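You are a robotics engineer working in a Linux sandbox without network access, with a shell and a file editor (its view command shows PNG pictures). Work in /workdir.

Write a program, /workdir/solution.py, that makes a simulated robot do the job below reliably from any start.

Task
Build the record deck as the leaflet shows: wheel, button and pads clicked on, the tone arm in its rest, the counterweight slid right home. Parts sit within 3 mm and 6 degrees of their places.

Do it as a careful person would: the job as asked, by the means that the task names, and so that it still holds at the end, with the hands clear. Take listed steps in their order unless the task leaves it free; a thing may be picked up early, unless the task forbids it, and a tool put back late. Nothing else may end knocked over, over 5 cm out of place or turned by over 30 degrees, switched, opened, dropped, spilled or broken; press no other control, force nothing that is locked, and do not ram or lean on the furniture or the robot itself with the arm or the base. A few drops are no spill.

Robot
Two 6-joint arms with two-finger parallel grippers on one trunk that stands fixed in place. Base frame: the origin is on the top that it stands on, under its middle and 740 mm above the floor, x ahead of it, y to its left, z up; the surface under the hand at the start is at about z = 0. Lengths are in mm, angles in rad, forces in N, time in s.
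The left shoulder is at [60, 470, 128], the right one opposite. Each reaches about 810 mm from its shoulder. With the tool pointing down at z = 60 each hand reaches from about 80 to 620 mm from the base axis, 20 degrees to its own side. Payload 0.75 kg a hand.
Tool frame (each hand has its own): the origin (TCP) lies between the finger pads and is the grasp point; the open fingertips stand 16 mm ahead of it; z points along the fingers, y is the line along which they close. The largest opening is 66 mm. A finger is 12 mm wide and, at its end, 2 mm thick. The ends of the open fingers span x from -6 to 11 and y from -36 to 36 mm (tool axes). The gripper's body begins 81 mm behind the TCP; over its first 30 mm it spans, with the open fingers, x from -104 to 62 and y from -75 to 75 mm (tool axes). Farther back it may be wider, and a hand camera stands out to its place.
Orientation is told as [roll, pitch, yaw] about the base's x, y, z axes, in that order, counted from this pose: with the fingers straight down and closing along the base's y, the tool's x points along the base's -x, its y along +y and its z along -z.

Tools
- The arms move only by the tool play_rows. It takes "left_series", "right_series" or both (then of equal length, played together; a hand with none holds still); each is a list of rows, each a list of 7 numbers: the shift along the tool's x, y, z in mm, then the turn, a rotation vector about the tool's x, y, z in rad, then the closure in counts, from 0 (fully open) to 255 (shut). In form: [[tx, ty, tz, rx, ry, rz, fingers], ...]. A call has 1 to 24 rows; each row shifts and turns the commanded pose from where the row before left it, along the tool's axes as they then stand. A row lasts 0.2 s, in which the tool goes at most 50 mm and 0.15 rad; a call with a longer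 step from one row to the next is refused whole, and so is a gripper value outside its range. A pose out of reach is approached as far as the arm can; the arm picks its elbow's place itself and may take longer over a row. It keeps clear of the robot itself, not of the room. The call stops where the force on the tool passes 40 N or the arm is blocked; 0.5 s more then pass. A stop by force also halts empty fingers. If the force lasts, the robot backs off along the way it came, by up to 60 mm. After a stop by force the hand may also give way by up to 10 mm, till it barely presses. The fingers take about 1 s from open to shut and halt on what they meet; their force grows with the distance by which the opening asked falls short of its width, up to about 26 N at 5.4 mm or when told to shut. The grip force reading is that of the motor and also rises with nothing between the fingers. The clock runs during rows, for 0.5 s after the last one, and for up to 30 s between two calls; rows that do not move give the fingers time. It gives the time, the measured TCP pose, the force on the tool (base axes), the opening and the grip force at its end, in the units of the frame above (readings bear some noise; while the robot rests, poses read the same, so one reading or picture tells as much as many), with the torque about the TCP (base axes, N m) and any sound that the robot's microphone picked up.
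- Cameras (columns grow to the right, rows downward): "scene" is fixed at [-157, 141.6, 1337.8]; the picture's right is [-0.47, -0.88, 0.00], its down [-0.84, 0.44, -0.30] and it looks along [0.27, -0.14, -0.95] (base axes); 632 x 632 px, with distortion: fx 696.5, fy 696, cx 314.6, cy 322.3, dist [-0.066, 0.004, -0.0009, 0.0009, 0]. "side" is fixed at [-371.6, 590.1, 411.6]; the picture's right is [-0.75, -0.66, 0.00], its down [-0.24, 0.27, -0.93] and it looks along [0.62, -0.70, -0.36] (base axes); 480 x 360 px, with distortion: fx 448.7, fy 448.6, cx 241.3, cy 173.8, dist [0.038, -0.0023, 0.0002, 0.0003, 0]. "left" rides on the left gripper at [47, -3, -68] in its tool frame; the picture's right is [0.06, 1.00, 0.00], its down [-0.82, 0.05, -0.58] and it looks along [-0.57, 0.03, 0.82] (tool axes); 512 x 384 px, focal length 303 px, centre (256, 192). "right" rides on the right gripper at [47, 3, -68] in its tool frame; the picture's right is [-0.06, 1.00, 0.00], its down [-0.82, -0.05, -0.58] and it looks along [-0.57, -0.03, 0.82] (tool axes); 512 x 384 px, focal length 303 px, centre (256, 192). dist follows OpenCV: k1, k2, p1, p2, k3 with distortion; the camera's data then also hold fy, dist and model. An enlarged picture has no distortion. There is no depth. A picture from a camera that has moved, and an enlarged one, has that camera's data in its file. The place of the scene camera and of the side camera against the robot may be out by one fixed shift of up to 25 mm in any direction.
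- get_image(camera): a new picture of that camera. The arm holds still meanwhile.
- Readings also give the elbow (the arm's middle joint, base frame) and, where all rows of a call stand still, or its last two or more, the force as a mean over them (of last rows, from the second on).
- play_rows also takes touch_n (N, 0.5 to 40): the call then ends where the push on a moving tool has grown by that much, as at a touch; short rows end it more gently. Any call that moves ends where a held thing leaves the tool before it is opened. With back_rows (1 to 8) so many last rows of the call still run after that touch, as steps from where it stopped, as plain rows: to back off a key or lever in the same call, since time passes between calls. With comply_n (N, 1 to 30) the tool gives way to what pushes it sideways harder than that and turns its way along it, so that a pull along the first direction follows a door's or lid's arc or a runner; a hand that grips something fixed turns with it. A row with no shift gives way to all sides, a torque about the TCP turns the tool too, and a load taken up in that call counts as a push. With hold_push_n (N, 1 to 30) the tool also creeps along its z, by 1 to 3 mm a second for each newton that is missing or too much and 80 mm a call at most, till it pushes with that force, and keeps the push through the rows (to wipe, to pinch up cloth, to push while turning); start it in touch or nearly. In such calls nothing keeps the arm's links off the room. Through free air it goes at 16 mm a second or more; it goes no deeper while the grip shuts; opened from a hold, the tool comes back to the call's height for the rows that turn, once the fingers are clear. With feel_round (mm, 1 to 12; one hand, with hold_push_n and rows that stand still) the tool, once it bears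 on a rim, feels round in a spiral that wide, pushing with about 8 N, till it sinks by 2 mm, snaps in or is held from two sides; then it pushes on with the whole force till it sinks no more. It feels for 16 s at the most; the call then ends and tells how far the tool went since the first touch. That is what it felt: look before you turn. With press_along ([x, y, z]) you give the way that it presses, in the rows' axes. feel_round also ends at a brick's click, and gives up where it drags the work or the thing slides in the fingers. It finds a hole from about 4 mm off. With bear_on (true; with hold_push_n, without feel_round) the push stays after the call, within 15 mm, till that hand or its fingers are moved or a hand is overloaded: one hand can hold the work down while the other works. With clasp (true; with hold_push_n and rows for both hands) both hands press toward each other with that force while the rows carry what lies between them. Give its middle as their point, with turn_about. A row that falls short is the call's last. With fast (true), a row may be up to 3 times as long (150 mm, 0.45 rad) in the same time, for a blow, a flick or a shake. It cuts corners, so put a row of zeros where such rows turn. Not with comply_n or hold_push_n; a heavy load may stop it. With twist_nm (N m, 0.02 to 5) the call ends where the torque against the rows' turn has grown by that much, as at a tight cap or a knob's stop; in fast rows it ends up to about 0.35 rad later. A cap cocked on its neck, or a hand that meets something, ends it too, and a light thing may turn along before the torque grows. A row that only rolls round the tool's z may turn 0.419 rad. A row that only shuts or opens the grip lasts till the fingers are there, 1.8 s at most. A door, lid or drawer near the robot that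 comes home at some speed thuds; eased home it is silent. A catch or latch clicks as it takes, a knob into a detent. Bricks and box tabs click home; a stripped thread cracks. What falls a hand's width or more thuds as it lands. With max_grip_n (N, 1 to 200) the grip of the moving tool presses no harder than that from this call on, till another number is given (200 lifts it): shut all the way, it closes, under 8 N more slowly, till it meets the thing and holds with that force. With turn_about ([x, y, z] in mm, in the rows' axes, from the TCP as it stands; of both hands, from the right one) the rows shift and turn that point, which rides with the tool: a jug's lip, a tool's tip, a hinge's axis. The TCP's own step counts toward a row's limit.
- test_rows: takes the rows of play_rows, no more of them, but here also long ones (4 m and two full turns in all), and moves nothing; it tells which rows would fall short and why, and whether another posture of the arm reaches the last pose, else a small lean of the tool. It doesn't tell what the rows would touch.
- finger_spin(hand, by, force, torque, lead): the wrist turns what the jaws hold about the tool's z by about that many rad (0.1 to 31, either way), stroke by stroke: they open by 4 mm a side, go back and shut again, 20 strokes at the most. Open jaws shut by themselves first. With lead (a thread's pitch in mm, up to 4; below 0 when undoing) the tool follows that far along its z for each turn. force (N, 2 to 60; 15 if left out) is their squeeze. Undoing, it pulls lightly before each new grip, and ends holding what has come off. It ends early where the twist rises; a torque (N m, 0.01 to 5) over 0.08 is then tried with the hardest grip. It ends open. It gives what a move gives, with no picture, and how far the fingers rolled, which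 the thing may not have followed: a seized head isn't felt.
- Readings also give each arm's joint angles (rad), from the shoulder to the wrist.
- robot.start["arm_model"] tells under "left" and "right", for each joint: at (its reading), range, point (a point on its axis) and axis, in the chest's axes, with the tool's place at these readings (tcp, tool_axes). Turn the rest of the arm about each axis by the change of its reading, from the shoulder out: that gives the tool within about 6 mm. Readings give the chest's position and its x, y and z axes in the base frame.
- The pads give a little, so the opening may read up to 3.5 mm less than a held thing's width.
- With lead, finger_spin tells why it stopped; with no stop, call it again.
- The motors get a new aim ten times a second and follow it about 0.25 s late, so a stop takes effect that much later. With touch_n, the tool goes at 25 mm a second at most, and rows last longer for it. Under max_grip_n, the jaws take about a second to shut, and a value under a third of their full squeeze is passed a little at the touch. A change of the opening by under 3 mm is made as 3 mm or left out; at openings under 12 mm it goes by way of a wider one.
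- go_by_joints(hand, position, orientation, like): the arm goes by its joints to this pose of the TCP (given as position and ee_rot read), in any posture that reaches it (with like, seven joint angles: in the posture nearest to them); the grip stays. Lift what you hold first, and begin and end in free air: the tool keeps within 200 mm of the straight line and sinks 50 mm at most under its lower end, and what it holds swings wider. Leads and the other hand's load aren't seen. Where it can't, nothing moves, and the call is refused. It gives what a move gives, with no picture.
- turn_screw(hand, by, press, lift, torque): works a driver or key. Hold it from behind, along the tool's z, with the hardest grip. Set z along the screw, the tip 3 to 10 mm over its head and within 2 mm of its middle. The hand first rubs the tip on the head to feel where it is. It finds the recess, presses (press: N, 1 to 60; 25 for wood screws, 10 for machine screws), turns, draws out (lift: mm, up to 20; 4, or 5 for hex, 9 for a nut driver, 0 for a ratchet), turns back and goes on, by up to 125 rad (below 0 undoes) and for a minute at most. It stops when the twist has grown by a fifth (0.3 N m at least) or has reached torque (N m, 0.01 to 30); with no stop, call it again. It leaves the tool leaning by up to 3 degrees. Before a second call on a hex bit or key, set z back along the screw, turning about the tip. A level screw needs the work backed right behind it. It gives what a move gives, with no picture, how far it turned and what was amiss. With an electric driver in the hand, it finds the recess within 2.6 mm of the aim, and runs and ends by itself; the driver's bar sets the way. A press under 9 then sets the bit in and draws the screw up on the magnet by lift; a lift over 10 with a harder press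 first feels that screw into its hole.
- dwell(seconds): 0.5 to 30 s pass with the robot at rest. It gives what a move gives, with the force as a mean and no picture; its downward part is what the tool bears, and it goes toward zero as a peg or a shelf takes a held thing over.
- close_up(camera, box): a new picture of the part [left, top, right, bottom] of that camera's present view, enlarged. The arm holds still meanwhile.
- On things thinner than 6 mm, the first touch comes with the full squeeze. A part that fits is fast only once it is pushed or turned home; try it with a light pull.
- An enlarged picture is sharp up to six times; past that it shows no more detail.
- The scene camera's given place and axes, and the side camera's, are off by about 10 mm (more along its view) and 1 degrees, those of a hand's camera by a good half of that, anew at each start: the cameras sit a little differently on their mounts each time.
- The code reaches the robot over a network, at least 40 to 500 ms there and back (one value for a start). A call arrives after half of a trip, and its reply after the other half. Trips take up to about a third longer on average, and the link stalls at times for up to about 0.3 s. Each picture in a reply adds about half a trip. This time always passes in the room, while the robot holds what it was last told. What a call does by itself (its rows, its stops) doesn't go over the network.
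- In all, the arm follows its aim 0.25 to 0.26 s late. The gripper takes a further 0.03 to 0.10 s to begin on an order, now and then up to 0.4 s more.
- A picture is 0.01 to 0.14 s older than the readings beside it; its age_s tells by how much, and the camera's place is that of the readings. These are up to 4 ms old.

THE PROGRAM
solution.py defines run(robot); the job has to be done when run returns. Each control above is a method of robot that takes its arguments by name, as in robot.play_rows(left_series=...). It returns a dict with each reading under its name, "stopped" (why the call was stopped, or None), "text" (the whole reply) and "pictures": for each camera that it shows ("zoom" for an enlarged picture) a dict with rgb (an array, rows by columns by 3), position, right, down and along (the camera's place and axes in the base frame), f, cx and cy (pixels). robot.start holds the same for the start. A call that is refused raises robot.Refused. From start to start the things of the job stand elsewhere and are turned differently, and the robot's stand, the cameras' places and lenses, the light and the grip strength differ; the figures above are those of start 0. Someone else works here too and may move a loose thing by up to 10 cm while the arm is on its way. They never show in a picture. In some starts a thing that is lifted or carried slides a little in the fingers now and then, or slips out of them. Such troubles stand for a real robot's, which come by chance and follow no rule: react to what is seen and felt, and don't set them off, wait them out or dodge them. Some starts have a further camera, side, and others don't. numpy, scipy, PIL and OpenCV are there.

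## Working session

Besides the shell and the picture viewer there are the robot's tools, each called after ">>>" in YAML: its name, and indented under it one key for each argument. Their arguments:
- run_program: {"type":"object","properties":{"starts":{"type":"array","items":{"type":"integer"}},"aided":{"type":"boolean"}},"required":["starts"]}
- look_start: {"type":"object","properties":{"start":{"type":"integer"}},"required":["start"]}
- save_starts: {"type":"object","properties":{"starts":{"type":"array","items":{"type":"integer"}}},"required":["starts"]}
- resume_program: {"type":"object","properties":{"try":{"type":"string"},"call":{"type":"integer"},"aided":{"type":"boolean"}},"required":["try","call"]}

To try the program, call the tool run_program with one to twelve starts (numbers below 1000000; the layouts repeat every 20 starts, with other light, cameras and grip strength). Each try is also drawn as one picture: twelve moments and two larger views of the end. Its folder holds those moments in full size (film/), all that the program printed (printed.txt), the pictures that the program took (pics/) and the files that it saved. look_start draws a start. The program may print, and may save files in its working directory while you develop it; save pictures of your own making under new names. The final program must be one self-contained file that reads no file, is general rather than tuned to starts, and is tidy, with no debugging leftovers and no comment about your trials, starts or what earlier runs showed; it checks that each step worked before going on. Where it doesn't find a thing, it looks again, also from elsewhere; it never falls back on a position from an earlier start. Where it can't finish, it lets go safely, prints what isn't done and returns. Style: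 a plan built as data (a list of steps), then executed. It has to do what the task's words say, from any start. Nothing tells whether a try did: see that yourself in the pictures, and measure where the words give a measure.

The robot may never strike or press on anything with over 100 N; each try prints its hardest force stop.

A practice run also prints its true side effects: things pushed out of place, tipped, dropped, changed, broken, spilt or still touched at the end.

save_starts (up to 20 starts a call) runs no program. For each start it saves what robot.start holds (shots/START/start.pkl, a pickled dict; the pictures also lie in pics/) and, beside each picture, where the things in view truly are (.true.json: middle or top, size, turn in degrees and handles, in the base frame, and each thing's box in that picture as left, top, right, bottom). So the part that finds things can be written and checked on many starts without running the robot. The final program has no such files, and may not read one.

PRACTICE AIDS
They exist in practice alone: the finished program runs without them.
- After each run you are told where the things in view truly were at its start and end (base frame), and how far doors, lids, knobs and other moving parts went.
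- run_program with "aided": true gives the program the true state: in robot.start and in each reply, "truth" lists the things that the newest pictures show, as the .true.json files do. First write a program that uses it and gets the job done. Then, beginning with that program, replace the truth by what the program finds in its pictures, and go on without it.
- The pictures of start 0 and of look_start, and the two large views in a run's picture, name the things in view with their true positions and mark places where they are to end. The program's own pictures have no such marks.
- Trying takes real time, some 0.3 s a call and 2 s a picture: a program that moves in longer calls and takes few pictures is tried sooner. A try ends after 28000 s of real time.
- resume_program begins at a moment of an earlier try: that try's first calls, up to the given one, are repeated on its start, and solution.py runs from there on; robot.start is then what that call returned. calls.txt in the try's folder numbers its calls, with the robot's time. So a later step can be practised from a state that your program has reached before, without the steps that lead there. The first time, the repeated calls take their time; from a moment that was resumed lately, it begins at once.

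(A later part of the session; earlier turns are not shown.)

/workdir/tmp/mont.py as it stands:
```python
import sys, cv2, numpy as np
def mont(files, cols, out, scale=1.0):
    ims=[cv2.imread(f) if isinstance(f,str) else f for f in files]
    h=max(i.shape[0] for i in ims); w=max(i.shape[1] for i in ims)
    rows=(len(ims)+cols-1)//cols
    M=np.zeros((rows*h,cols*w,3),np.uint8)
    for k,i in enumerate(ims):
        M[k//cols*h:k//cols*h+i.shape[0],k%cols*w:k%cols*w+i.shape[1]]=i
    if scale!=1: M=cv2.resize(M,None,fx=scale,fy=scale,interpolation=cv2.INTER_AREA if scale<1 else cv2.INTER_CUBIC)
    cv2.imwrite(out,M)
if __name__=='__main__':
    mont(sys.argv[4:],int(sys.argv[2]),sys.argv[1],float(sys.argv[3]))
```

```bash
cd /workdir && cat src/30_views.py src/40_kinematics.py
```

```text
# ---------------------------------------------------------------- pictures and edge fitting

class View:
    """One undistorted picture with the pose of its camera (x right, y down, z along)."""

    def __init__(self, picture, camera=None):
        self.rgb = np.asarray(picture["rgb"], np.float32)
        self.f, self.centre = float(picture["f"]), np.array([picture["cx"], picture["cy"]]) - 0.5
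        axes = Rotation.from_matrix(np.c_[picture["right"], picture["down"], picture["along"]]).as_matrix()
        self.told = pose(picture["position"], axes)
        self.camera = self.told if camera is None else camera
        self.size = np.array(self.rgb.shape[1::-1])
        self.covered = np.zeros(self.rgb.shape[:2], np.uint8)
        self.blurs = {}

    @property
    def eye(self):
        return self.camera[:3, 3]

    def pixels(self, points):
        p = apply(inv(self.camera), points)
        return self.centre + self.f * p[..., :2] / np.maximum(p[..., 2:], 1.0)

    def on_level(self, pixels, z):
        """Where the rays through some pixels meet the level z."""
        flat = (np.asarray(pixels, float) - self.centre) / self.f
        rays = np.concatenate([flat, np.ones_like(flat[..., :1])], axis=-1) @ self.camera[:3, :3].T
        return self.eye + rays * (z - self.eye[2]) / rays[..., 2:]

    def shows(self, pixels, margin=2):
        inside = ((pixels > margin) & (pixels < self.size - 1 - margin)).all(axis=-1)
        at = np.clip(np.round(pixels), 0, self.size - 1).astype(int)
        return inside & (self.covered[at[..., 1], at[..., 0]] == 0)

    def colours(self, pixels, blur=0.8):
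        if blur not in self.blurs:
            self.blurs[blur] = cv2.GaussianBlur(self.rgb, (0, 0), blur)
        grid = np.asarray(pixels, np.float32).reshape(len(pixels), -1, 2)
        found = cv2.remap(self.blurs[blur], grid, None, cv2.INTER_LINEAR, borderMode=cv2.BORDER_REPLICATE)
        return found.reshape(*np.shape(pixels)[:-1], 3)

    def trace(self, points, tangents):
        """Pixels and unit normals of edge points, and which of them the picture shows."""
        pixels = self.pixels(points)
        along = self.pixels(points + 0.05 * tangents) - pixels
        scale = 0.05 * self.f / np.linalg.norm(points - self.eye, axis=1)
        keep = self.shows(pixels) & (np.linalg.norm(along, axis=1) > 0.2 * scale)
        return pixels, unit(along)[:, ::-1] * (1, -1), keep

    def slopes(self, pixels, normals, reach):
        """Offsets along each normal, and the edge strength (0 to 1) at each of them."""
        pitch = max(0.5, reach / 16)
        blur = 0.8 if pitch < 1 else 1.5 if pitch < 2 else 3.0
        offsets = np.arange(-round(reach / pitch) - 2, round(reach / pitch) + 3) * pitch
        line = pixels[:, None] + offsets[:, None] * normals[:, None]
        side = normals[:, None, ::-1] * (2 * blur, -2 * blur)
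        colour = sum(self.colours(line + k * side, blur) for k in (-1, 0, 1)) / 3
        slope = np.linalg.norm(colour[:, 2:] - colour[:, :-2], axis=2) * blur / (2 * pitch)
        slope *= self.shows(line[:, 1:-1], 1)
        return offsets[1:-1], slope


def edge_peaks(view, pixels, normals, reach):
    """The places (sub-pixel) and strengths of the edges that cross each normal."""
    offsets, slope = view.slopes(pixels, normals, reach)
    left, mid, right = slope[:, :-2], slope[:, 1:-1], slope[:, 2:]
    peak = (mid >= left) & (mid > right) & (left > 0) & (right > 0)
    shift = 0.5 * (left - right) / np.minimum(left - 2 * mid + right, -1e-6)
    places = offsets[1:-1] + np.where(peak, shift, 0) * (offsets[1] - offsets[0])
    strength = np.maximum(mid - 1.0, 0)
    return places, np.where(peak, strength / (strength + 6.0), 0)


def edge_rows(view, points, normals, about):
    """How the pixels of points move along their normals under a step about a point."""
    p = apply(inv(view.camera), points)
    pull = np.c_[normals, -(normals * p[:, :2]).sum(axis=1) / p[:, 2]] * view.f / p[:, 2:]
    pull = pull @ view.camera[:3, :3].T
    return np.c_[pull, np.cross(points - about, pull)]


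def seen_edges(shape, T, view, step, hidden=None):
    points, tangents = shape.outline(apply(inv(T), view.eye), step)
    points, tangents = apply(T, points), tangents @ T[:3, :3].T
    pixels, normals, keep = view.trace(points, tangents)
    if hidden is not None and keep.any():
        keep[keep] = ~hidden(points[keep], view.eye)
    return points[keep], pixels[keep], normals[keep]


def fit(shape, T, views, slack, reach, step=1.0, hidden=None, about=None):
    """Moves a shape from pose T onto the edges in some views.

    slack is the 6 x 6 covariance of the step (shift, turn about the point `about`), and
    reach is how far off, in mm, the edges may lie at first. Gives the pose, the mean edge
    support (0 to 1), and the information matrix that the edges gave.
    """
    start, stiffness = T, np.linalg.inv(slack)
    centre = apply(inv(T), T[:3, 3] if about is None else about)
    support, information = 0.0, np.zeros((6, 6))
    finest = min(norm(T[:3, 3] - v.eye) / v.f for v in views)
    rounds = max(2, int(math.log(max(reach / (2.5 * finest), 1)) / math.log(1.7)) + 3)
    for level in range(rounds):
        about, measured = apply(T, centre), []
        for view in views:
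            points, pixels, normals = seen_edges(shape, T, view, step, hidden)
            if len(points) < 6:
                continue
            width = max(2.5, reach / 1.7 ** level * view.f / np.median(np.linalg.norm(points - view.eye, axis=1)))
            measured.append((edge_rows(view, points, normals, about), width,
                             *edge_peaks(view, pixels, normals, 1.5 * width)))
        if not measured:
            return start, 0.0, np.zeros((6, 6))
        drift = np.r_[about - apply(start, centre), turn_of(T[:3, :3] @ start[:3, :3].T)]
        move = np.zeros(6)
        for spread in (0.6, 0.5, 0.4, 0.33):
            information, gain, scores = np.zeros((6, 6)), np.zeros(6), []
            for rows, width, places, strength in measured:
                sigma = spread * width
                weight = strength * np.exp(-0.5 * ((places - (rows @ move)[:, None]) / sigma) ** 2)
                scores.append(weight.max(axis=1))
                total = weight.sum(axis=1)
                target = (weight * places).sum(axis=1) / (total + 1e-9)
                trust = scores[-1] / (scores[-1] + 0.25) / (4 * sigma ** 2)
                information += rows.T @ (rows * trust[:, None])
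                gain += rows.T @ (trust * target)
            move = np.linalg.solve(information + stiffness, gain - stiffness @ drift)
        T, support = nudged(T, move, about), float(np.concatenate(scores).mean())
    return T, support, information


def spread(shift, tilt, spin=None, axis=Z, rise=None):
    """A covariance for a step: shift in mm (rise: along the axis), tilt and spin about the axis in rad."""
    along = np.outer(axis, axis)
    across = np.eye(3) - along
    C = np.zeros((6, 6))
    C[:3, :3] = shift ** 2 * across + (shift if rise is None else rise) ** 2 * along
    C[3:, 3:] = tilt ** 2 * across + (tilt if spin is None else spin) ** 2 * along
    return C


class EdgeMap:
    """Edge strength by direction, in a picture shrunk to some pixels per mm."""

    BINS = 12

    def __init__(self, view, shrink):
        self.view, self.shrink = view, min(1.0, shrink)
        size = np.round(view.size * self.shrink).astype(int)
        self.factor = size / view.size
        small = cv2.GaussianBlur(cv2.resize(view.rgb, size, interpolation=cv2.INTER_AREA), (0, 0), 0.7)
        gx, gy = (cv2.Scharr(small, cv2.CV_32F, *d) / 32 for d in ((1, 0), (0, 1)))
        xx, yy, xy = (gx * gx).sum(axis=2), (gy * gy).sum(axis=2), (gx * gy).sum(axis=2)
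        slope, direction = np.sqrt(xx + yy), 0.5 * np.arctan2(2 * xy, xx - yy)
        slope = np.maximum(slope - np.maximum(1.0, 0.6 * cv2.blur(slope, (7, 7))), 0)
        strength = slope / (slope + 3.0)
        covered = cv2.resize(view.covered, size, interpolation=cv2.INTER_NEAREST) > 0
        self.maps = []
        for k in range(self.BINS):
            fitting = (strength * np.cos(direction - k * math.pi / self.BINS) ** 8).astype(np.float32)
            fitting = cv2.GaussianBlur(cv2.dilate(fitting, np.ones((2, 2))), (0, 0), 0.7)
            fitting[covered] = 0.15
            self.maps.append(fitting)

    def best_shifts(self, pixels, normals, reach, count=1):
        """The picture shifts within reach (pixels) that lay these edges best on the picture's."""
        r = max(1, int(reach * self.shrink))
        height, width = self.maps[0].shape
        total = np.zeros((2 * r + 1, 2 * r + 1), np.float32)
        bins = np.round(np.arctan2(normals[:, 1], normals[:, 0]) / math.pi * self.BINS).astype(int) % self.BINS
        for (x, y), k in zip(np.round((pixels + 0.5) * self.factor).astype(int), bins):
            x0, x1, y0, y1 = max(0, x - r), min(width, x + r + 1), max(0, y - r), min(height, y + r + 1)
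            if x0 < x1 and y0 < y1:
                total[y0 - y + r:y1 - y + r, x0 - x + r:x1 - x + r] += self.maps[k][y0:y1, x0:x1]
        found = []
        for _ in range(count):
            y, x = np.unravel_index(total.argmax(), total.shape)
            found.append((float(total[y, x]) / max(1, len(pixels)), np.array([x - r, y - r]) / self.factor))
            total[max(0, y - 4):y + 5, max(0, x - 4):x + 5] = 0
        return found


def slide(shape, T, view, reach, step=1.5, hidden=None):
    """Pose T, shifted across the view by up to reach mm to where the shape's edges match best."""
    points, pixels, normals = seen_edges(shape, T, view, step, hidden)
    if len(points) < 6:
        return T
    scale = view.f / float(np.median(apply(inv(view.camera), points)[:, 2]))
    _, shift = EdgeMap(view, 1.5 / step / scale).best_shifts(pixels, normals, reach * scale)[0]
    return shifted(T, view.camera[:3, :2] @ shift / scale)
# ---------------------------------------------------------------- the arms' kinematics

SHOULDER = {"left": np.array([60.0, 470, 128]), "right": np.array([60.0, -470, 128])}
JOINT_AXES = (Z, Y, Y, Z, Y, Z)
LINKS = np.array([[0, 0, 0], [59.5, 0, 300], [0, 0, 200], [0, 0, 100], [0, 0, 105], [0, 0, 94.9]])
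JOINT_RANGE = np.array([[-175, 175], [-104, 70], [2, 178], [-175, 175], [-105, 126], [-175, 175]]) * DEG
TOOL_DOWN = np.diag([-1.0, 1.0, -1.0])


def chain(hand, q):
    """The six joints' places and axes, and the tool's pose."""
    p, R, places, axes = SHOULDER[hand], np.eye(3), [], []
    for angle, axis, link in zip(q, JOINT_AXES, LINKS):
        places.append(p)
        axes.append(R @ axis)
        R = R @ turn(axis * angle)
        p = p + R @ link
    return np.array(places), np.array(axes), pose(p, R)


def jacobian(hand, q):
    places, axes, T = chain(hand, q)
    return np.c_[np.cross(axes, T[:3, 3] - places), axes].T


def postures(hand, T):
    """The elbow-up joint angles (two wrist flips) that put the tool at T; none if out of reach."""
    wrist = T[:3, 3] - T[:3, 2] * LINKS[4:, 2].sum() - SHOULDER[hand]
    upper, fore, bend = norm(LINKS[1]), LINKS[2:4, 2].sum(), math.atan2(LINKS[1, 0], LINKS[1, 2])
    cosine = (wrist @ wrist - upper ** 2 - fore ** 2) / (2 * upper * fore)
    if abs(cosine) > 0.995:
        return []
    elbow = math.acos(cosine)
    waist = math.atan2(wrist[1], wrist[0])
    shoulder = (math.atan2(math.hypot(wrist[0], wrist[1]), wrist[2]) - bend
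                - math.atan2(fore * math.sin(elbow), upper + fore * cosine))
    M = (turn(Z * waist) @ turn(Y * (shoulder + elbow + bend))).T @ T[:3, :3]
    roll, pitch = math.atan2(M[1, 2], M[0, 2]), math.acos(float(np.clip(M[2, 2], -1, 1)))
    spin = math.atan2(M[2, 1], -M[2, 0])
    return [np.array([waist, shoulder, elbow + bend, wrap(roll + flip), math.cos(flip) * pitch, wrap(spin + flip)])
            for flip in (0, math.pi)]


def joint_room(q):
    """The least distance of any joint from its end."""
    return float(np.minimum(q - JOINT_RANGE[:, 0], JOINT_RANGE[:, 1] - q).min())


def told_pose(reply, hand):
    return pose(reply[hand + "_position"], Rotation.from_euler("xyz", reply[hand + "_ee_rot"]).as_matrix() @ TOOL_DOWN)


def joint_signs(hand):
    return np.array([-1, 1, 1, -1, 1, -1]) if hand == "left" else np.ones(6)


def told_joints(reply, hand):
    return np.delete(np.array(reply[hand + "_joint angles"], float), 2) * joint_signs(hand)


def joints_at(hand, T, near):
    """The joint angles for T that lie nearest to some others (those themselves if T is out of reach)."""
    return min(postures(hand, T) or [near], key=lambda q: norm(q - near))
```

```bash
cd /workdir && cat dev/lib.py dev/cal0.py dev/parts1.py dev/calib1.py dev/plinth1.py tmp/base.py
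```

```text
import glob, json, os, sys, pickle, time
import numpy as np, cv2
np.set_printoptions(precision=3,suppress=True,linewidth=170)
for _f in sorted(glob.glob('/workdir/src/*.py')):
    exec(compile(open(_f).read(),_f,'exec'))
sys.path.insert(0,'/workdir/tmp')
from mont import mont
def loadpic(path):
    path=path[:-4] if path.endswith('.png') else path
    d=json.load(open(path+'.json')); d={k:(np.array(v) if isinstance(v,list) else v) for k,v in d.items()}
    d['rgb']=cv2.imread(path+'.png')[:,:,::-1].copy(); return d
def draw(view,items,scale=1,step=0.5):
    im=np.clip(view.rgb[:,:,::-1],0,255).astype(np.uint8).copy()
    if scale!=1: im=cv2.resize(im,None,fx=scale,fy=scale,interpolation=cv2.INTER_CUBIC)
    for it in items:
        shape,T=it[:2]; col=it[2] if len(it)>2 else (255,0,255)
        _,px,_=seen_edges(shape,T,view,step)
        for p in px:
            x,y=np.round((p+.5)*scale-.5).astype(int); im[y,x]=col
    return im
def darkmask(view):
    g=cv2.GaussianBlur(view.rgb.max(2),(0,0),1.5)<45
    n,l,st,_=cv2.connectedComponentsWithStats(g.astype(np.uint8))
    m=np.isin(l,[i for i in range(1,n) if st[i,4]>4000]).astype(np.uint8)
    view.covered=cv2.dilate(m,np.ones((15,15),np.uint8))
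def shape_fit(make,par,free,items,iters=6,step=0.7,width=3.0,slack=None,verbose=True,hidden=None):
    """items: list of [view(s),T]; jointly fits shape parameters and poses. make(par)->Shape"""
    par=dict(par); slack=spread(20,0.2) if slack is None else slack; st=np.linalg.inv(slack)
    T0=[i[1].copy() for i in items]
    for it in range(iters):
        H=np.eye(len(free))*1.0; g=np.zeros(len(free)); keepers=[]; res=[]
        for item,Ta in zip(items,T0):
            st=np.linalg.inv(item[2] if len(item)>2 else slack)
            views,T=item[:2]; views=views if isinstance(views,list) else [views]
            A=st.copy(); B=np.zeros((6,len(free))); a=-st@difference(T,Ta)
            for view in views:
                eye=apply(inv(T),view.eye); ex=getattr(view,'extra',{})
                sh=make({**par,**ex}); others=[make({**par,**ex,k:par[k]+0.02}) for k in free]
                def raw(s):
                    ps=[x.outline(eye,step) for x in s.solids]; return [np.vstack(p) for p in zip(*ps)]
                P,Tn=raw(sh); seen=~sh.hides(P,eye)&(sh.depth(P)<0.06); P,Tn=P[seen],Tn[seen]
                W=apply(T,P); px,nn,keep=view.trace(W,Tn@T[:3,:3].T); P,Tn,W,px,nn=P[keep],Tn[keep],W[keep],px[keep],nn[keep]
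                if len(P)<5: continue
                rows=edge_rows(view,W,nn,T[:3,3]); cols=[]
                from scipy.spatial import cKDTree
                for o in others:
                    Q,_=raw(o); _,ix=cKDTree(Q).query(P); d=Q[ix]-P; d-=Tn*(d*Tn).sum(1)[:,None]
                    d[np.linalg.norm(d,axis=1)>0.06]=0
                    cols.append((rows[:,:3]*(d@T[:3,:3].T)).sum(1)/0.02)
                C=np.array(cols).T
                wd=width*(2 if it<iters//3 else 1)
                pl,sg=edge_peaks(view,px,nn,1.5*wd); w=sg*np.exp(-.5*(pl/(wd*.45))**2); tg=(w*pl).sum(1)/(w.sum(1)+1e-9); tr=w.max(1)/(w.max(1)+.25)
                A+=rows.T@(rows*tr[:,None]); B+=rows.T@(C*tr[:,None]); a+=rows.T@(tr*tg); H+=C.T@(C*tr[:,None]); g+=C.T@(tr*tg); res.append((tr*tg**2).sum()/tr.sum())
            Ai=np.linalg.inv(A); H-=B.T@Ai@B; g-=B.T@Ai@a; keepers.append((Ai,B,a))
        d=np.linalg.solve(H,g)
        for k,x in zip(free,d): par[k]+=x
        for item,(Ai,B,a) in zip(items,keepers): item[1]=nudged(item[1],Ai@(a-B@d))
    if verbose:
        sd=np.sqrt(np.diag(np.linalg.inv(H)))
        print('rms px',np.sqrt(np.mean(res)).round(3),' '.join(f'{k}={par[k]:.2f}({s:.2f})' for k,s in zip(free,sd)))
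    return par
exec(open('dev/lib.py').read())
from scipy.optimize import least_squares
recs,M=pickle.load(open('tmp/calib2.pkl','rb'))
def camfun(s,h):
    E=[e for e in recs if e['hand']==h and e['s']==s]
    def C(x,q): return shifted(chain(h,q+x[:6]*DEG)[2]@M[h]@nudged(np.eye(4),x[6:12]*[1,1,1,DEG,DEG,DEG]),Z*x[12])
    def res(x): return np.r_[np.ravel([difference(C(x,e['q']),e['C'])/[.5,.5,.5,.1*DEG,.1*DEG,.1*DEG] for e in E]),x[:6]/2,x[6:9]/5,x[9:12],x[12]/2]
    x=least_squares(res,np.zeros(13),loss='soft_l1').x; x=least_squares(res,x,loss='cauchy').x
    def view(pic):
        v=View(pic); q=postures(h,v.told@inv(M[h]))[0]; v.camera=C(x,q); return v
    return view
exec(open('dev/cal0.py').read())
R_,L_=camfun(0,'right'),camfun(0,'left')
Zs=sorted(glob.glob('runs/004*/pics/*zoom.png'))
V=[(R_ if i<10 else L_)(loadpic(f)) for i,f in enumerate(Zs)]
def cyl(*secs,c0=0,c1=0,**kw):
    pr=[];z=0
    for r,z1 in secs: pr+=[(r,z),(r,z1)]; z=z1
    if c0: r=pr[0][0]; pr[:1]=[(r-c0,0),(r,c0)]
    if c1: r,z=pr[-1]; pr[-1:]=[(r,z-c1),(r-c1,z)]
    return Lathe(pr,**kw)
up=spread(1,.002,rise=.3); ims=[]
def do(name,make,par,T,views,slack=up,fixed=()):
    vs=[V[i] for i in views]; T,s,_=fit(make(par),T,vs,slack,2.5,0.5)
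    its=[[v,T,slack*0.1] for v in vs]
    print(name,end=' '); par=shape_fit(make,par,[k for k in par if k not in fixed],its,iters=12,step=.4,width=4); print('    ',round(s,2),[i[1][:3,3] for i in its],turn_of(its[0][1])/DEG)
    v,T=its[0][:2]; ims.append(draw(v,[(make(par),T)],1,.5))
do('spindle',lambda p:Shape(cyl((p['r0'],p['z0']),(p['r1'],p['z1']),(p['r2'],p['z2']),c0=p['c0'],c1=p['c1'])),dict(r0=4,z0=30,r1=10,z1=38,r2=3.5,z2=73,c0=.8,c1=1.5),pose((419,-274,8)),[0,2,7],fixed=['c0'])
do('pillar',lambda p:Shape(cyl((p['r0'],p['z0']),(p['r1'],p['z1']),(p['r2'],p['z2']),(p['r3'],p['z3']),c0=p['c0'],c1=p['c1'])),dict(r0=6,z0=22,r1=12,z1=28,r2=9,z2=62,r3=3,z3=72,c0=.8,c1=1.2),pose((434,-340,8)),[1,7,0],fixed=['c0'])
do('rest',lambda p:Shape(cyl((p['r0'],p['z0']),(p['r1'],p['z1'])),block((-p['a'],-p['b'],p['z1']),(p['a'],p['b'],p['z2'])),*[block((-p['c'],s*p['d']+(s-1)/2*(p['e']-p['d']),p['z2']),(p['c'],s*p['d']+(s+1)/2*(p['e']-p['d']),p['z3'])) for s in(-1,1)]),dict(r0=5,z0=20,r1=8,z1=57,a=5,b=8.5,z2=64,c=4,d=4.3,e=8.5,z3=72),pose((395,-235,8)),[2,0,7])
do('bearing',lambda p:Shape(cyl((p['r0'],p['z0']),(p['r1'],p['z1']),c0=.8,rims=[(p['b1'],p['z1']),(p['b0'],p['z1']-p['b1']+p['b0'])],bore=p['b0']-.1)),dict(r0=7.8,z0=22,r1=11.5,z1=31,b0=4.2,b1=5.4),pose((186,-220,8)),[5])
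do('button',lambda p:Shape(cyl((p['r0'],p['z0']),c1=p['c1'])),dict(r0=13,z0=17,c1=1.5),pose((322,-310,8)),[4,8])
do('pad',lambda p:Shape(cyl((p['r0'],p['z0']),c1=p['c1'])),dict(r0=11,z0=12,c1=1.5),pose((204,147,8)),[12])
a=turn(Z*109*DEG)@Y
do('weight',lambda p:Shape(cyl((p['r0'],p['z0']),rims=[(p['b1'],0),(p['b0'],p['b1']-p['b0']),(p['b1'],p['z0']),(p['b0'],p['z0']-p['b1']+p['b0'])],bore=p['b0']-.1)),dict(r0=11,z0=12,b0=4.2,b1=5.4),pose(np.array([357,-269,19])-6*a,swing(Z,a)),[3,4],spread(1,.002,.02,rise=.3))
a=turn(Z*165*DEG)@X*1; a=turn(Z*165*DEG)@Y
for sg in (1,):
  do('wheel',lambda p:Shape(cyl((p['r0'],p['z0']),(p['r1'],p['z1']),c1=p['c1'])),dict(r0=7,z0=16,r1=11.5,z1=30,c1=1),pose(np.array([131,-294,11.5])-15*(turn(Z*-15*DEG)@X)*sg,swing(Z,turn(Z*-15*DEG)@X*sg)),[6],spread(1,.02,.05,rise=.3))
mont(ims,4,'tmp/m1.png')
exec(open('dev/lib.py').read())
from scipy.optimize import least_squares
recs=[e for e in pickle.load(open('tmp/calib.pkl','rb')) if e['hand']!='scene']
M={}
for h in ('left','right'):
  for s in range(3):
    L=[inv(told_pose(e['r'],h))@e['told'] for e in recs if e['hand']==h and e['s']==s]
    P=np.array([l[:3,3] for l in L]); R=Rotation.from_matrix([l[:3,:3] for l in L]); M[h]=pose(P.mean(0),R.mean().as_matrix())
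    print(h,s,P.mean(0),P.std(0),R.mean().as_rotvec().round(5).tolist(),(R*R.mean().inv()).as_rotvec().std(0)/DEG)
  d=np.array([difference(chain(h,told_joints(e['r'],h))[2],told_pose(e['r'],h)) for e in recs if e['hand']==h]); print('fk-told',d.mean(0),d.std(0))
def grav(h,q):
    pl,ax,T=chain(h,q); ends=np.vstack([pl[1:],T[:3,3]])
    mass=[0,.8,.33,.4,.12,.55]; frac=[0,.7,.5,.5,.5,-0.3]
    com=pl+(ends-pl)*np.array(frac)[:,None]
    return np.array([sum(ax[j]@np.cross(com[k]-pl[j],-Z*9.81e-3*mass[k]) for k in range(j,6)) for j in range(6)])
for e in recs:
    h=e['hand']; q=told_joints(e['r'],h); T=e['told']@inv(M[h]); e['q']=min(postures(h,T),key=lambda a:norm(a-q)); e['qc']=min(postures(h,e['cmd']),key=lambda a:norm(a-q)); e['g']=grav(h,e['q'])
    e['C']=pose([e['pl'][0],e['pl'][1],38])@inv(e['Tcp'])
pickle.dump((recs,M),open('tmp/calib2.pkl','wb'))
for s in range(3):
  for h in ('left','right'):
    E=[e for e in recs if e['hand']==h and e['s']==s]
    def res(x,mode,raw=False):
        out=[]
        for e in E:
            q=e['q']+x[:6]*DEG
            if mode>=1: q=q+x[18:24]*e['g']*DEG
            if mode>=2: q=q+x[24:30]*np.tanh(e['g']/0.03)*DEG
            if mode>=3: q=q+x[30:36]*np.sign(e['qc']-e['q'])*DEG
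            C=nudged(chain(h,q)[2]@M[h]@nudged(np.eye(4),x[6:12]*[1,1,1,DEG,DEG,DEG]),x[12:18]*[1,1,1,DEG,DEG,DEG],np.zeros(3))
            out.append(difference(C,e['C'])/[1,1,1,DEG,DEG,DEG])
        out=np.array(out)
        if raw: return out
        return np.r_[(out/[.5,.5,.5,.1,.1,.1]).ravel(),x[:6]/2,x[6:9]/5,x[9:12]/1,x[12:15]/[.3,.3,2],x[15:18]/.02,x[18:]/2]
    for mode in range(4):
        r=least_squares(res,np.zeros(36),args=(mode,),loss='cauchy',f_scale=2); o=res(r.x,mode,True)
        print(s,h,len(E),mode,'med',1.48*np.median(abs(o),0))
    print('   off',r.x[:6],'cam',r.x[6:12],'base',r.x[12:15]); print('   comp',r.x[18:24],'lash',r.x[24:30],'dir',r.x[30:])
exec(open('dev/lib.py').read())
def pin(p,x,y): return Lathe([(p['fr'],0),(p['fr'],p['fh']-.5),(p['fr']-.5,p['fh']),(p['pr'],p['fh']),(p['pr'],p['ph']-1.2),(p['pr']-1.2,p['ph'])],place=pose((x,y,0)))
def make(p):
    return Shape(block((-p['L'],-135,-p['th']),(p['L'],135,0)),*[Lathe([(p[k+'r'],0)]*2,place=pose((p[k+'x'],p[k+'y'],0))) for k in 'abc'],pin(p,p['dx'],p['dy']),pin(p,p['ex'],p['ey']))
par=dict(L=100,th=28,ax=0,ay=35,ar=8.3,bx=46,by=-95,br=6.3,cx=-34,cy=-95,cr=5.3,dx=72,dy=107,ex=-78,ey=-57,fr=9,fh=3,pr=3,ph=14)
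items=[];recs=[]
for s in range(3):
    log,z=pickle.load(open(f'runs/005_start{s}/log.pkl','rb'))
    for e in log+[dict(pic=z,pl=log[0]['pl'],hand='scene')]:
        v=View(e['pic']); 
        if e['hand']!='scene': darkmask(v)
        T=pose([e['pl'][0],e['pl'][1],38]); t0=time.time()
        T,sup,inf=fit(make(par),T,[v],spread(15,0.06),25,step=2,about=v.eye if e['hand']!='scene' else None)
        print(s,e['hand'],round(sup,2),T[:3,3],turn_of(T)/DEG,round(time.time()-t0,2))
        if sup>0.3: items.append([v,T]); e['s']=s; recs.append(e)
par=shape_fit(make,par,list(par),items,iters=6,step=1.5,width=2)
for e,it in zip(recs,items): e['Tcp']=inv(it[0].told)@it[1]; e['told']=it[0].told; del e['pic']
pickle.dump(recs,open('tmp/calib.pkl','wb'))
mont([draw(v,[(make(par),T)],2,1.5) for v,T in items[:4]],2,'tmp/m1.png')
import numpy as np, cv2, json, pickle, time
from scipy.spatial.transform import Rotation as Rot
R0=np.diag([-1.,1.,-1.])
def rot_of(rpy): return Rot.from_euler('xyz',rpy).as_matrix()@R0
def rpy_of(R): return Rot.from_matrix(R@R0.T).as_euler('xyz')
def save(name,pic):
    cv2.imwrite(name+'.png',pic['rgb'][:,:,::-1])
CAMP={'left':np.array([47,-3,-68.]),'right':np.array([47,3,-68.])}
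CAMA={'left':np.array([-.57,.03,.82]),'right':np.array([-.57,-.03,.82])}
def rz(a): return Rot.from_rotvec([0,0,a]).as_matrix()
def ry(a): return Rot.from_rotvec([0,a,0]).as_matrix()
def rx(a): return Rot.from_rotvec([a,0,0]).as_matrix()
def view_pose(hand,target,yaw,lean,dist):
    R=rz(yaw)@ry(-lean)@R0
    a=R@CAMA[hand]; a/=np.linalg.norm(a)
    return np.array(target)-a*dist-R@CAMP[hand],R
def goto(robot,hand,p,R):
    return robot.go_by_joints(hand=hand,position=[float(x) for x in p],orientation=[float(x) for x in rpy_of(R)])
def proj(pic,P):
    d=np.atleast_2d(P)-pic['position']
    z=d@pic['along']
    return np.stack([pic['cx']+pic['f']*(d@pic['right'])/z,pic['cy']+pic['f']*(d@pic['down'])/z],1)
```

```bash
cd /workdir && cat solution.py; cat shots/0/pics/*scene.true.json | head -c 6000; ls shots/0/pics runs/004_start0/pics
```

```text
import numpy as np, cv2, json, pickle, time
from scipy.spatial.transform import Rotation as Rot
R0=np.diag([-1.,1.,-1.])
def rot_of(rpy): return Rot.from_euler('xyz',rpy).as_matrix()@R0
def rpy_of(R): return Rot.from_matrix(R@R0.T).as_euler('xyz')
def save(name,pic):
    cv2.imwrite(name+'.png',pic['rgb'][:,:,::-1])
CAMP={'left':np.array([47,-3,-68.]),'right':np.array([47,3,-68.])}
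CAMA={'left':np.array([-.57,.03,.82]),'right':np.array([-.57,-.03,.82])}
def rz(a): return Rot.from_rotvec([0,0,a]).as_matrix()
def ry(a): return Rot.from_rotvec([0,a,0]).as_matrix()
def rx(a): return Rot.from_rotvec([a,0,0]).as_matrix()
def view_pose(hand,target,yaw,lean,dist):
    R=rz(yaw)@ry(-lean)@R0
    a=R@CAMA[hand]; a/=np.linalg.norm(a)
    return np.array(target)-a*dist-R@CAMP[hand],R
def goto(robot,hand,p,R):
    return robot.go_by_joints(hand=hand,position=[float(x) for x in p],orientation=[float(x) for x in rpy_of(R)])
def proj(pic,P):
    d=np.atleast_2d(P)-pic['position']
    z=d@pic['along']
    return np.stack([pic['cx']+pic['f']*(d@pic['right'])/z,pic['cy']+pic['f']*(d@pic['down'])/z],1)
import itertools
import math

import cv2
import numpy as np
from scipy.spatial.transform import Rotation
# ---------------------------------------------------------------- geometry

X, Y, Z = np.eye(3)
DEG = math.pi / 180


def unit(v):
    v = np.asarray(v, float)
    return v / (np.linalg.norm(v, axis=-1, keepdims=True) + 1e-12)


def norm(v):
    return float(np.linalg.norm(v))


def turn(vector):
    """The rotation matrix of a rotation vector."""
    return cv2.Rodrigues(np.asarray(vector, float))[0]


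def turn_of(rotation):
    return Rotation.from_matrix(rotation[:3, :3]).as_rotvec()


def angle_between(a, b):
    return math.acos(float(np.clip(unit(a) @ unit(b), -1, 1)))


def swing(a, b):
    """The shortest rotation that takes direction a to direction b."""
    axis = np.cross(a, b)
    if norm(axis) < 1e-9:
        axis = np.cross(a, X if abs(unit(a)[0]) < 0.9 else Y)
    return turn(unit(axis) * angle_between(a, b))


def wrap(angle, period=2 * math.pi):
    return (angle + period / 2) % period - period / 2


def pose(position=(0, 0, 0), rotation=None):
    T = np.eye(4)
    T[:3, 3] = position
    if rotation is not None:
        T[:3, :3] = rotation
    return T


def inv(T):
    return pose(-T[:3, :3].T @ T[:3, 3], T[:3, :3].T)


def apply(T, points):
    return np.asarray(points, float) @ T[:3, :3].T + T[:3, 3]


def shifted(T, shift):
    return pose(T[:3, 3] + shift, T[:3, :3])


def nudged(T, step, about=None):
    """T shifted by step[:3] and turned by step[3:] about a point, all in the outer frame."""
    about = T[:3, 3] if about is None else about
    R = turn(step[3:])
    return pose(about + step[:3] + R @ (T[:3, 3] - about), R @ T[:3, :3])


def difference(A, B):
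    """The step that nudges B onto A."""
    return np.r_[A[:3, 3] - B[:3, 3], turn_of(A[:3, :3] @ B[:3, :3].T)]


def heading(T):
    return math.atan2(T[1, 0], T[0, 0])
# ---------------------------------------------------------------- the arms' kinematics

SHOULDER = {"left": np.array([60.0, 470, 128]), "right": np.array([60.0, -470, 128])}
JOINT_AXES = (Z, Y, Y, Z, Y, Z)
LINKS = np.array([[0, 0, 0], [59.5, 0, 300], [0, 0, 200], [0, 0, 100], [0, 0, 105], [0, 0, 94.9]])
JOINT_RANGE = np.array([[-175, 175], [-104, 70], [2, 178], [-175, 175], [-105, 126], [-175, 175]]) * DEG
TOOL_DOWN = np.diag([-1.0, 1.0, -1.0])


def chain(hand, q):
    """The six joints' places and axes, and the tool's pose."""
    p, R, places, axes = SHOULDER[hand], np.eye(3), [], []
    for angle, axis, link in zip(q, JOINT_AXES, LINKS):
        places.append(p)
        axes.append(R @ axis)
        R = R @ turn(axis * angle)
        p = p + R @ link
    return np.array(places), np.array(axes), pose(p, R)


def jacobian(hand, q):
    places, axes, T = chain(hand, q)
    return np.c_[np.cross(axes, T[:3, 3] - places), axes].T


def postures(hand, T):
    """The elbow-up joint angles (two wrist flips) that put the tool at T; none if out of reach."""
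    wrist = T[:3, 3] - T[:3, 2] * LINKS[4:, 2].sum() - SHOULDER[hand]
    upper, fore, bend = norm(LINKS[1]), LINKS[2:4, 2].sum(), math.atan2(LINKS[1, 0], LINKS[1, 2])
    cosine = (wrist @ wrist - upper ** 2 - fore ** 2) / (2 * upper * fore)
    if abs(cosine) > 0.995:
        return []
    elbow = math.acos(cosine)
    waist = math.atan2(wrist[1], wrist[0])
    shoulder = (math.atan2(math.hypot(wrist[0], wrist[1]), wrist[2]) - bend
                - math.atan2(fore * math.sin(elbow), upper + fore * cosine))
    M = (turn(Z * waist) @ turn(Y * (shoulder + elbow + bend))).T @ T[:3, :3]
    roll, pitch = math.atan2(M[1, 2], M[0, 2]), math.acos(float(np.clip(M[2, 2], -1, 1)))
    spin = math.atan2(M[2, 1], -M[2, 0])
    return [np.array([waist, shoulder, elbow + bend, wrap(roll + flip), math.cos(flip) * pitch, wrap(spin + flip)])
            for flip in (0, math.pi)]


def joint_room(q):
    """The least distance of any joint from its end."""
    return float(np.minimum(q - JOINT_RANGE[:, 0], JOINT_RANGE[:, 1] - q).min())


def told_pose(reply, hand):
    return pose(reply[hand + "_position"], Rotation.from_euler("xyz", reply[hand + "_ee_rot"]).as_matrix() @ TOOL_DOWN)


def joint_signs(hand):
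    return np.array([-1, 1, 1, -1, 1, -1]) if hand == "left" else np.ones(6)


def told_joints(reply, hand):
    return np.delete(np.array(reply[hand + "_joint angles"], float), 2) * joint_signs(hand)


def joints_at(hand, T, near):
    """The joint angles for T that lie nearest to some others (those themselves if T is out of reach)."""
    return min(postures(hand, T) or [near], key=lambda q: norm(q - near))
def run(robot):
    np.set_printoptions(precision=1,suppress=True,linewidth=200)
    hand='right'; S={}; t0=time.time()
    robot.go_by_joints(hand='left',position=[250,420,300],orientation=[0,0,0])
    def play(Ts,**kw):
        rows=[]
        for T in Ts:
            d=inv(S['c'])@T; S['c']=T; rows.append([*d[:3,3].tolist(),*turn_of(d).tolist(),0])
        return robot.play_rows(right_series=rows,**kw)
    for p,az in (([270,0,110],1.15),([300,-250,110],0.7)):
        G=pose(p,turn(Z*az)@R0); S['c']=G; A=turn(Z*az)
        r=robot.go_by_joints(hand=hand,position=p,orientation=rpy_of(G[:3,:3]).tolist())
        for name,n,up,side in (('25mm/s',5,25,0),('50mm/s',3,30,0),('25+side',5,25,4),('50+side',3,30,5),('short',2,10,3),('slow',8,16,3)):
            corr=np.zeros(3); out=[]
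            for k in range(6):
                T=shifted(G,corr); top=shifted(T,Z*(up+12)+A[:,1]*side)
                way=[shifted(T,Z*up*(1-(i+1)/n)+A[:,1]*side*max(0,1-(i+1)/2)) for i in range(n)]
                r=play([top,top,shifted(T,Z*up+A[:,1]*side)]+way)
                e=np.array(r[hand+'_position'])-p; out.append(A.T@e); corr-=e*(1 if k==0 else .7)
            print(name,'  '.join(str(o) for o in out),'corr',A.T@corr)
    print(time.time()-t0,r['clock'])
{"time_s": 0.0, "things": [{"name": "brass bearing", "centre": [186.0, -220.0, 24.0], "size": [24.0, 23.0, 31.0], "yaw": -107.0, "tilt": 0, "foot_top_z": [8.0, 39.0], "box": [384, 281, 397, 296]}, {"name": "platter spindle", "centre": [419.0, -274.0, 45.0], "size": [20.0, 20.0, 73.0], "yaw": -104.0, "tilt": 0, "foot_top_z": [8.0, 81.0], "box": [351, 172, 362, 192]}, {"name": "spoked platter", "centre": [340.0, 250.0, 31.0], "size": [176.0, 176.0, 21.0], "yaw": -90.0, "tilt": 0, "foot_top_z": [20.0, 41.0], "box": [98, 290, 188, 372]}, {"name": "arm pillar", "centre": [434.0, -340.0, 44.0], "size": [24.0, 24.0, 72.0], "yaw": 39.0, "tilt": 0, "foot_top_z": [8.0, 80.0], "box": [374, 153, 386, 174]}, {"name": "arm rest", "centre": [395.0, -235.0, 44.0], "size": [17.0, 16.0, 72.0], "yaw": -90.0, "tilt": 0, "foot_top_z": [8.0, 80.0], "box": [341, 187, 351, 207]}, {"name": "silver tone arm", "centre": [306.0, -375.0, 30.0], "size": [22.0, 176.0, 23.0], "yaw": -90.0, "tilt": 0, "foot_top_z": [19.0, 42.0], "box": [403, 173, 452, 244]}, {"name": "counterweight", "centre": [357.0, -269.0, 19.0], "size": [22.0, 12.0, 22.0], "yaw": 109.0, "tilt": 0, "foot_top_z": [8.0, 30.0], "box": [362, 206, 374, 218]}, {"name": "drive wheel", "centre": [131.0, -294.0, 12.0], "size": [23.0, 23.0, 30.0], "yaw": 165.0, "tilt": 90, "foot_top_z":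 [0.0, 23.0], "box": [428, 290, 441, 306]}, {"name": "cream start button", "centre": [322.0, -310.0, 17.0], "size": [26.0, 26.0, 17.0], "yaw": -84.0, "tilt": 0, "foot_top_z": [8.0, 25.0], "box": [388, 211, 401, 225]}, {"name": "red record pad", "centre": [151.0, 316.0, 10.0], "size": [22.0, 22.0, 12.0], "yaw": 73.0, "tilt": 28, "foot_top_z": [-2.0, 22.0], "box": [149, 428, 160, 441]}, {"name": "red record pad", "centre": [42.0, 289.0, 6.0], "size": [22.0, 22.0, 12.0], "yaw": -117.0, "tilt": 0, "foot_top_z": [0.0, 12.0], "box": [186, 473, 199, 486]}, {"name": "red record pad", "centre": [204.0, 147.0, 14.0], "size": [22.0, 22.0, 12.0], "yaw": -2.0, "tilt": 0, "foot_top_z": [8.0, 20.0], "box": [216, 363, 227, 375]}, {"name": "record deck plinth", "centre": [270.0, -30.0, 26.0], "size": [270.0, 200.0, 52.0], "yaw": -90.0, "tilt": 0, "foot_top_z": [0.0, 52.0], "box": [202, 226, 370, 373]}, {"name": "leaflet", "centre": [562.0, 11.0, 133.0], "size": [420.0, 193.0, 265.0], "yaw": -90.0, "tilt": 0, "foot_top_z": [0.0, 265.0], "box": [61, 57, 314, 277]}, {"name": "parts board", "centre": [300.0, -310.0, 17.0], "size": [220.0, 280.0, 34.0], "yaw": -90.0, "tilt": 0, "foot_top_z": [0.0, 34.0], "box": [320, 154, 480, 309]}, {"name": "parts board", "centre": [300.0, 250.0, 14.0], "size": [220.0, 280.0, 28.0], "yaw": -90.0, "tilt": 0, "foot_top_z": [0.0, 28.0], "box": [76, 282, 235, 442]}]}runs/004_start0/pics:
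000_left.json
000_left.png
000_right.json
000_right.png
000_scene.json
000_scene.png
000_side.json
000_side.png
003_right.json
003_right.png
004_zoom.json
004_zoom.png
007_right.json
007_right.png
008_zoom.json
008_zoom.png
010_right.json
010_right.png
011_zoom.json
011_zoom.png
013_right.json
013_right.png
014_zoom.json
014_zoom.png
016_right.json
016_right.png
017_zoom.json
017_zoom.png
020_right.json
020_right.png
021_zoom.json
021_zoom.png
023_right.json
023_right.png
024_zoom.json
024_zoom.png
027_right.json
027_right.png
028_zoom.json
028_zoom.png
030_right.json
030_right.png
031_zoom.json
031_zoom.png
033_right.json
033_right.png
034_zoom.json
034_zoom.png
038_left.json
038_left.png
039_zoom.json
039_zoom.png
041_left.json
041_left.png
042_zoom.json
042_zoom.png
044_left.json
044_left.png
045_zoom.json
045_zoom.png
048_left.json
048_left.png
049_zoom.json
049_zoom.png

shots/0/pics:
000_left.json
000_left.png
000_left.true.json
000_right.json
000_right.png
000_right.true.json
000_scene.json
000_scene.png
000_scene.true.json
000_side.json
000_side.png
000_side.true.json
```

View /workdir/start0/pics/000_scene.png

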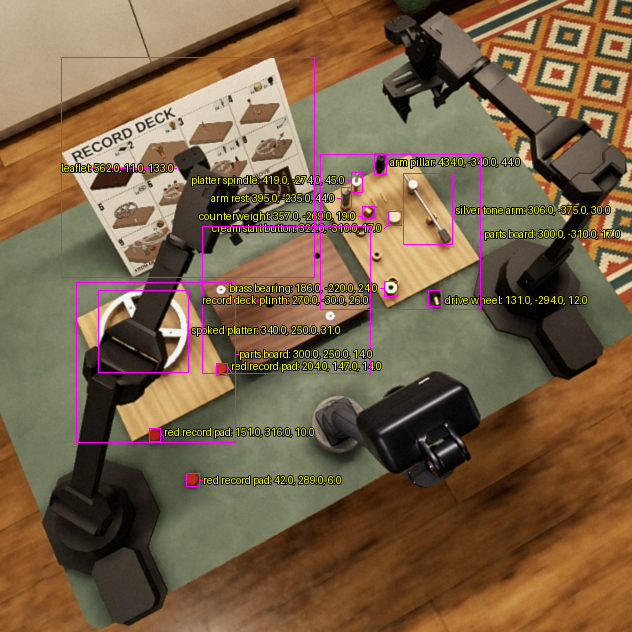

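```bash
cd /workdir && ls runs/002_start0/pics runs/003_start0/pics runs/003_start0; python3 tmp/mont.py tmp/m1.png 3 1 runs/004_start0/pics/0{28,31,34,39,42,45}_zoom.png; python3 -c "
import cv2;print(cv2.imread('tmp/m1.png').shape)"
```

```text
runs/002_start0/pics:
000_left.json
000_left.png
000_right.json
000_right.png
000_scene.json
000_scene.png
000_side.json
000_side.png
002_scene.json
002_scene.png
003_zoom.json
003_zoom.png
004_zoom.json
004_zoom.png
005_zoom.json
005_zoom.png
006_zoom.json
006_zoom.png
007_zoom.json
007_zoom.png
008_zoom.json
008_zoom.png
009_zoom.json
009_zoom.png
010_zoom.json
010_zoom.png
011_zoom.json
011_zoom.png

runs/003_start0:
calls.txt
film
film.png
pics
printed.txt
solution.py

runs/003_start0/pics:
000_left.json
000_left.png
000_right.json
000_right.png
000_scene.json
000_scene.png
000_side.json
000_side.png
(768, 1536, 3)
```

View /workdir/tmp/m1.png

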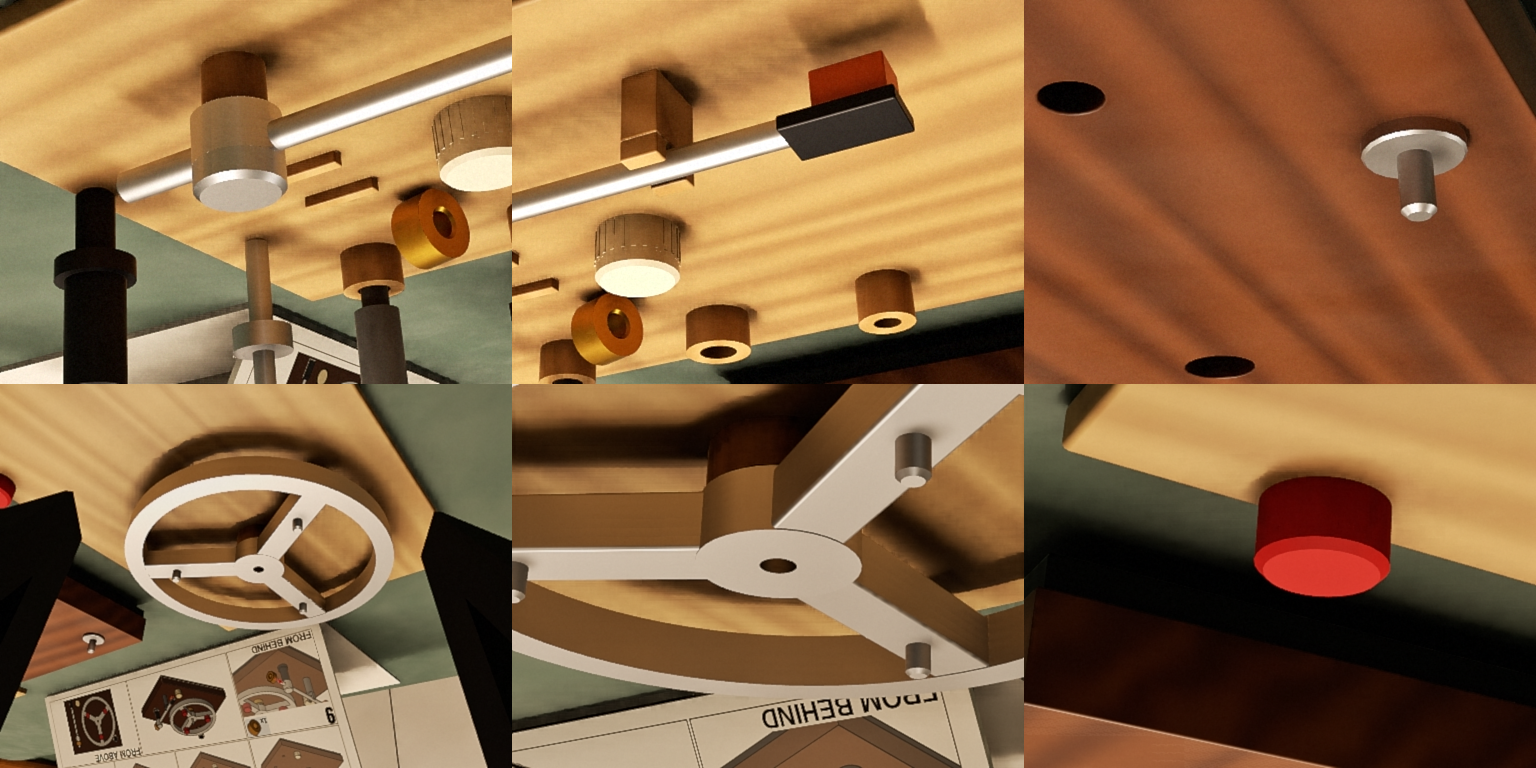

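```bash
cd /workdir && python3 tmp/mont.py tmp/m1.png 3 0.8 runs/002_start0/pics/00{3,4,5,6,7,8}_zoom.png
```

```text
(no output)
```

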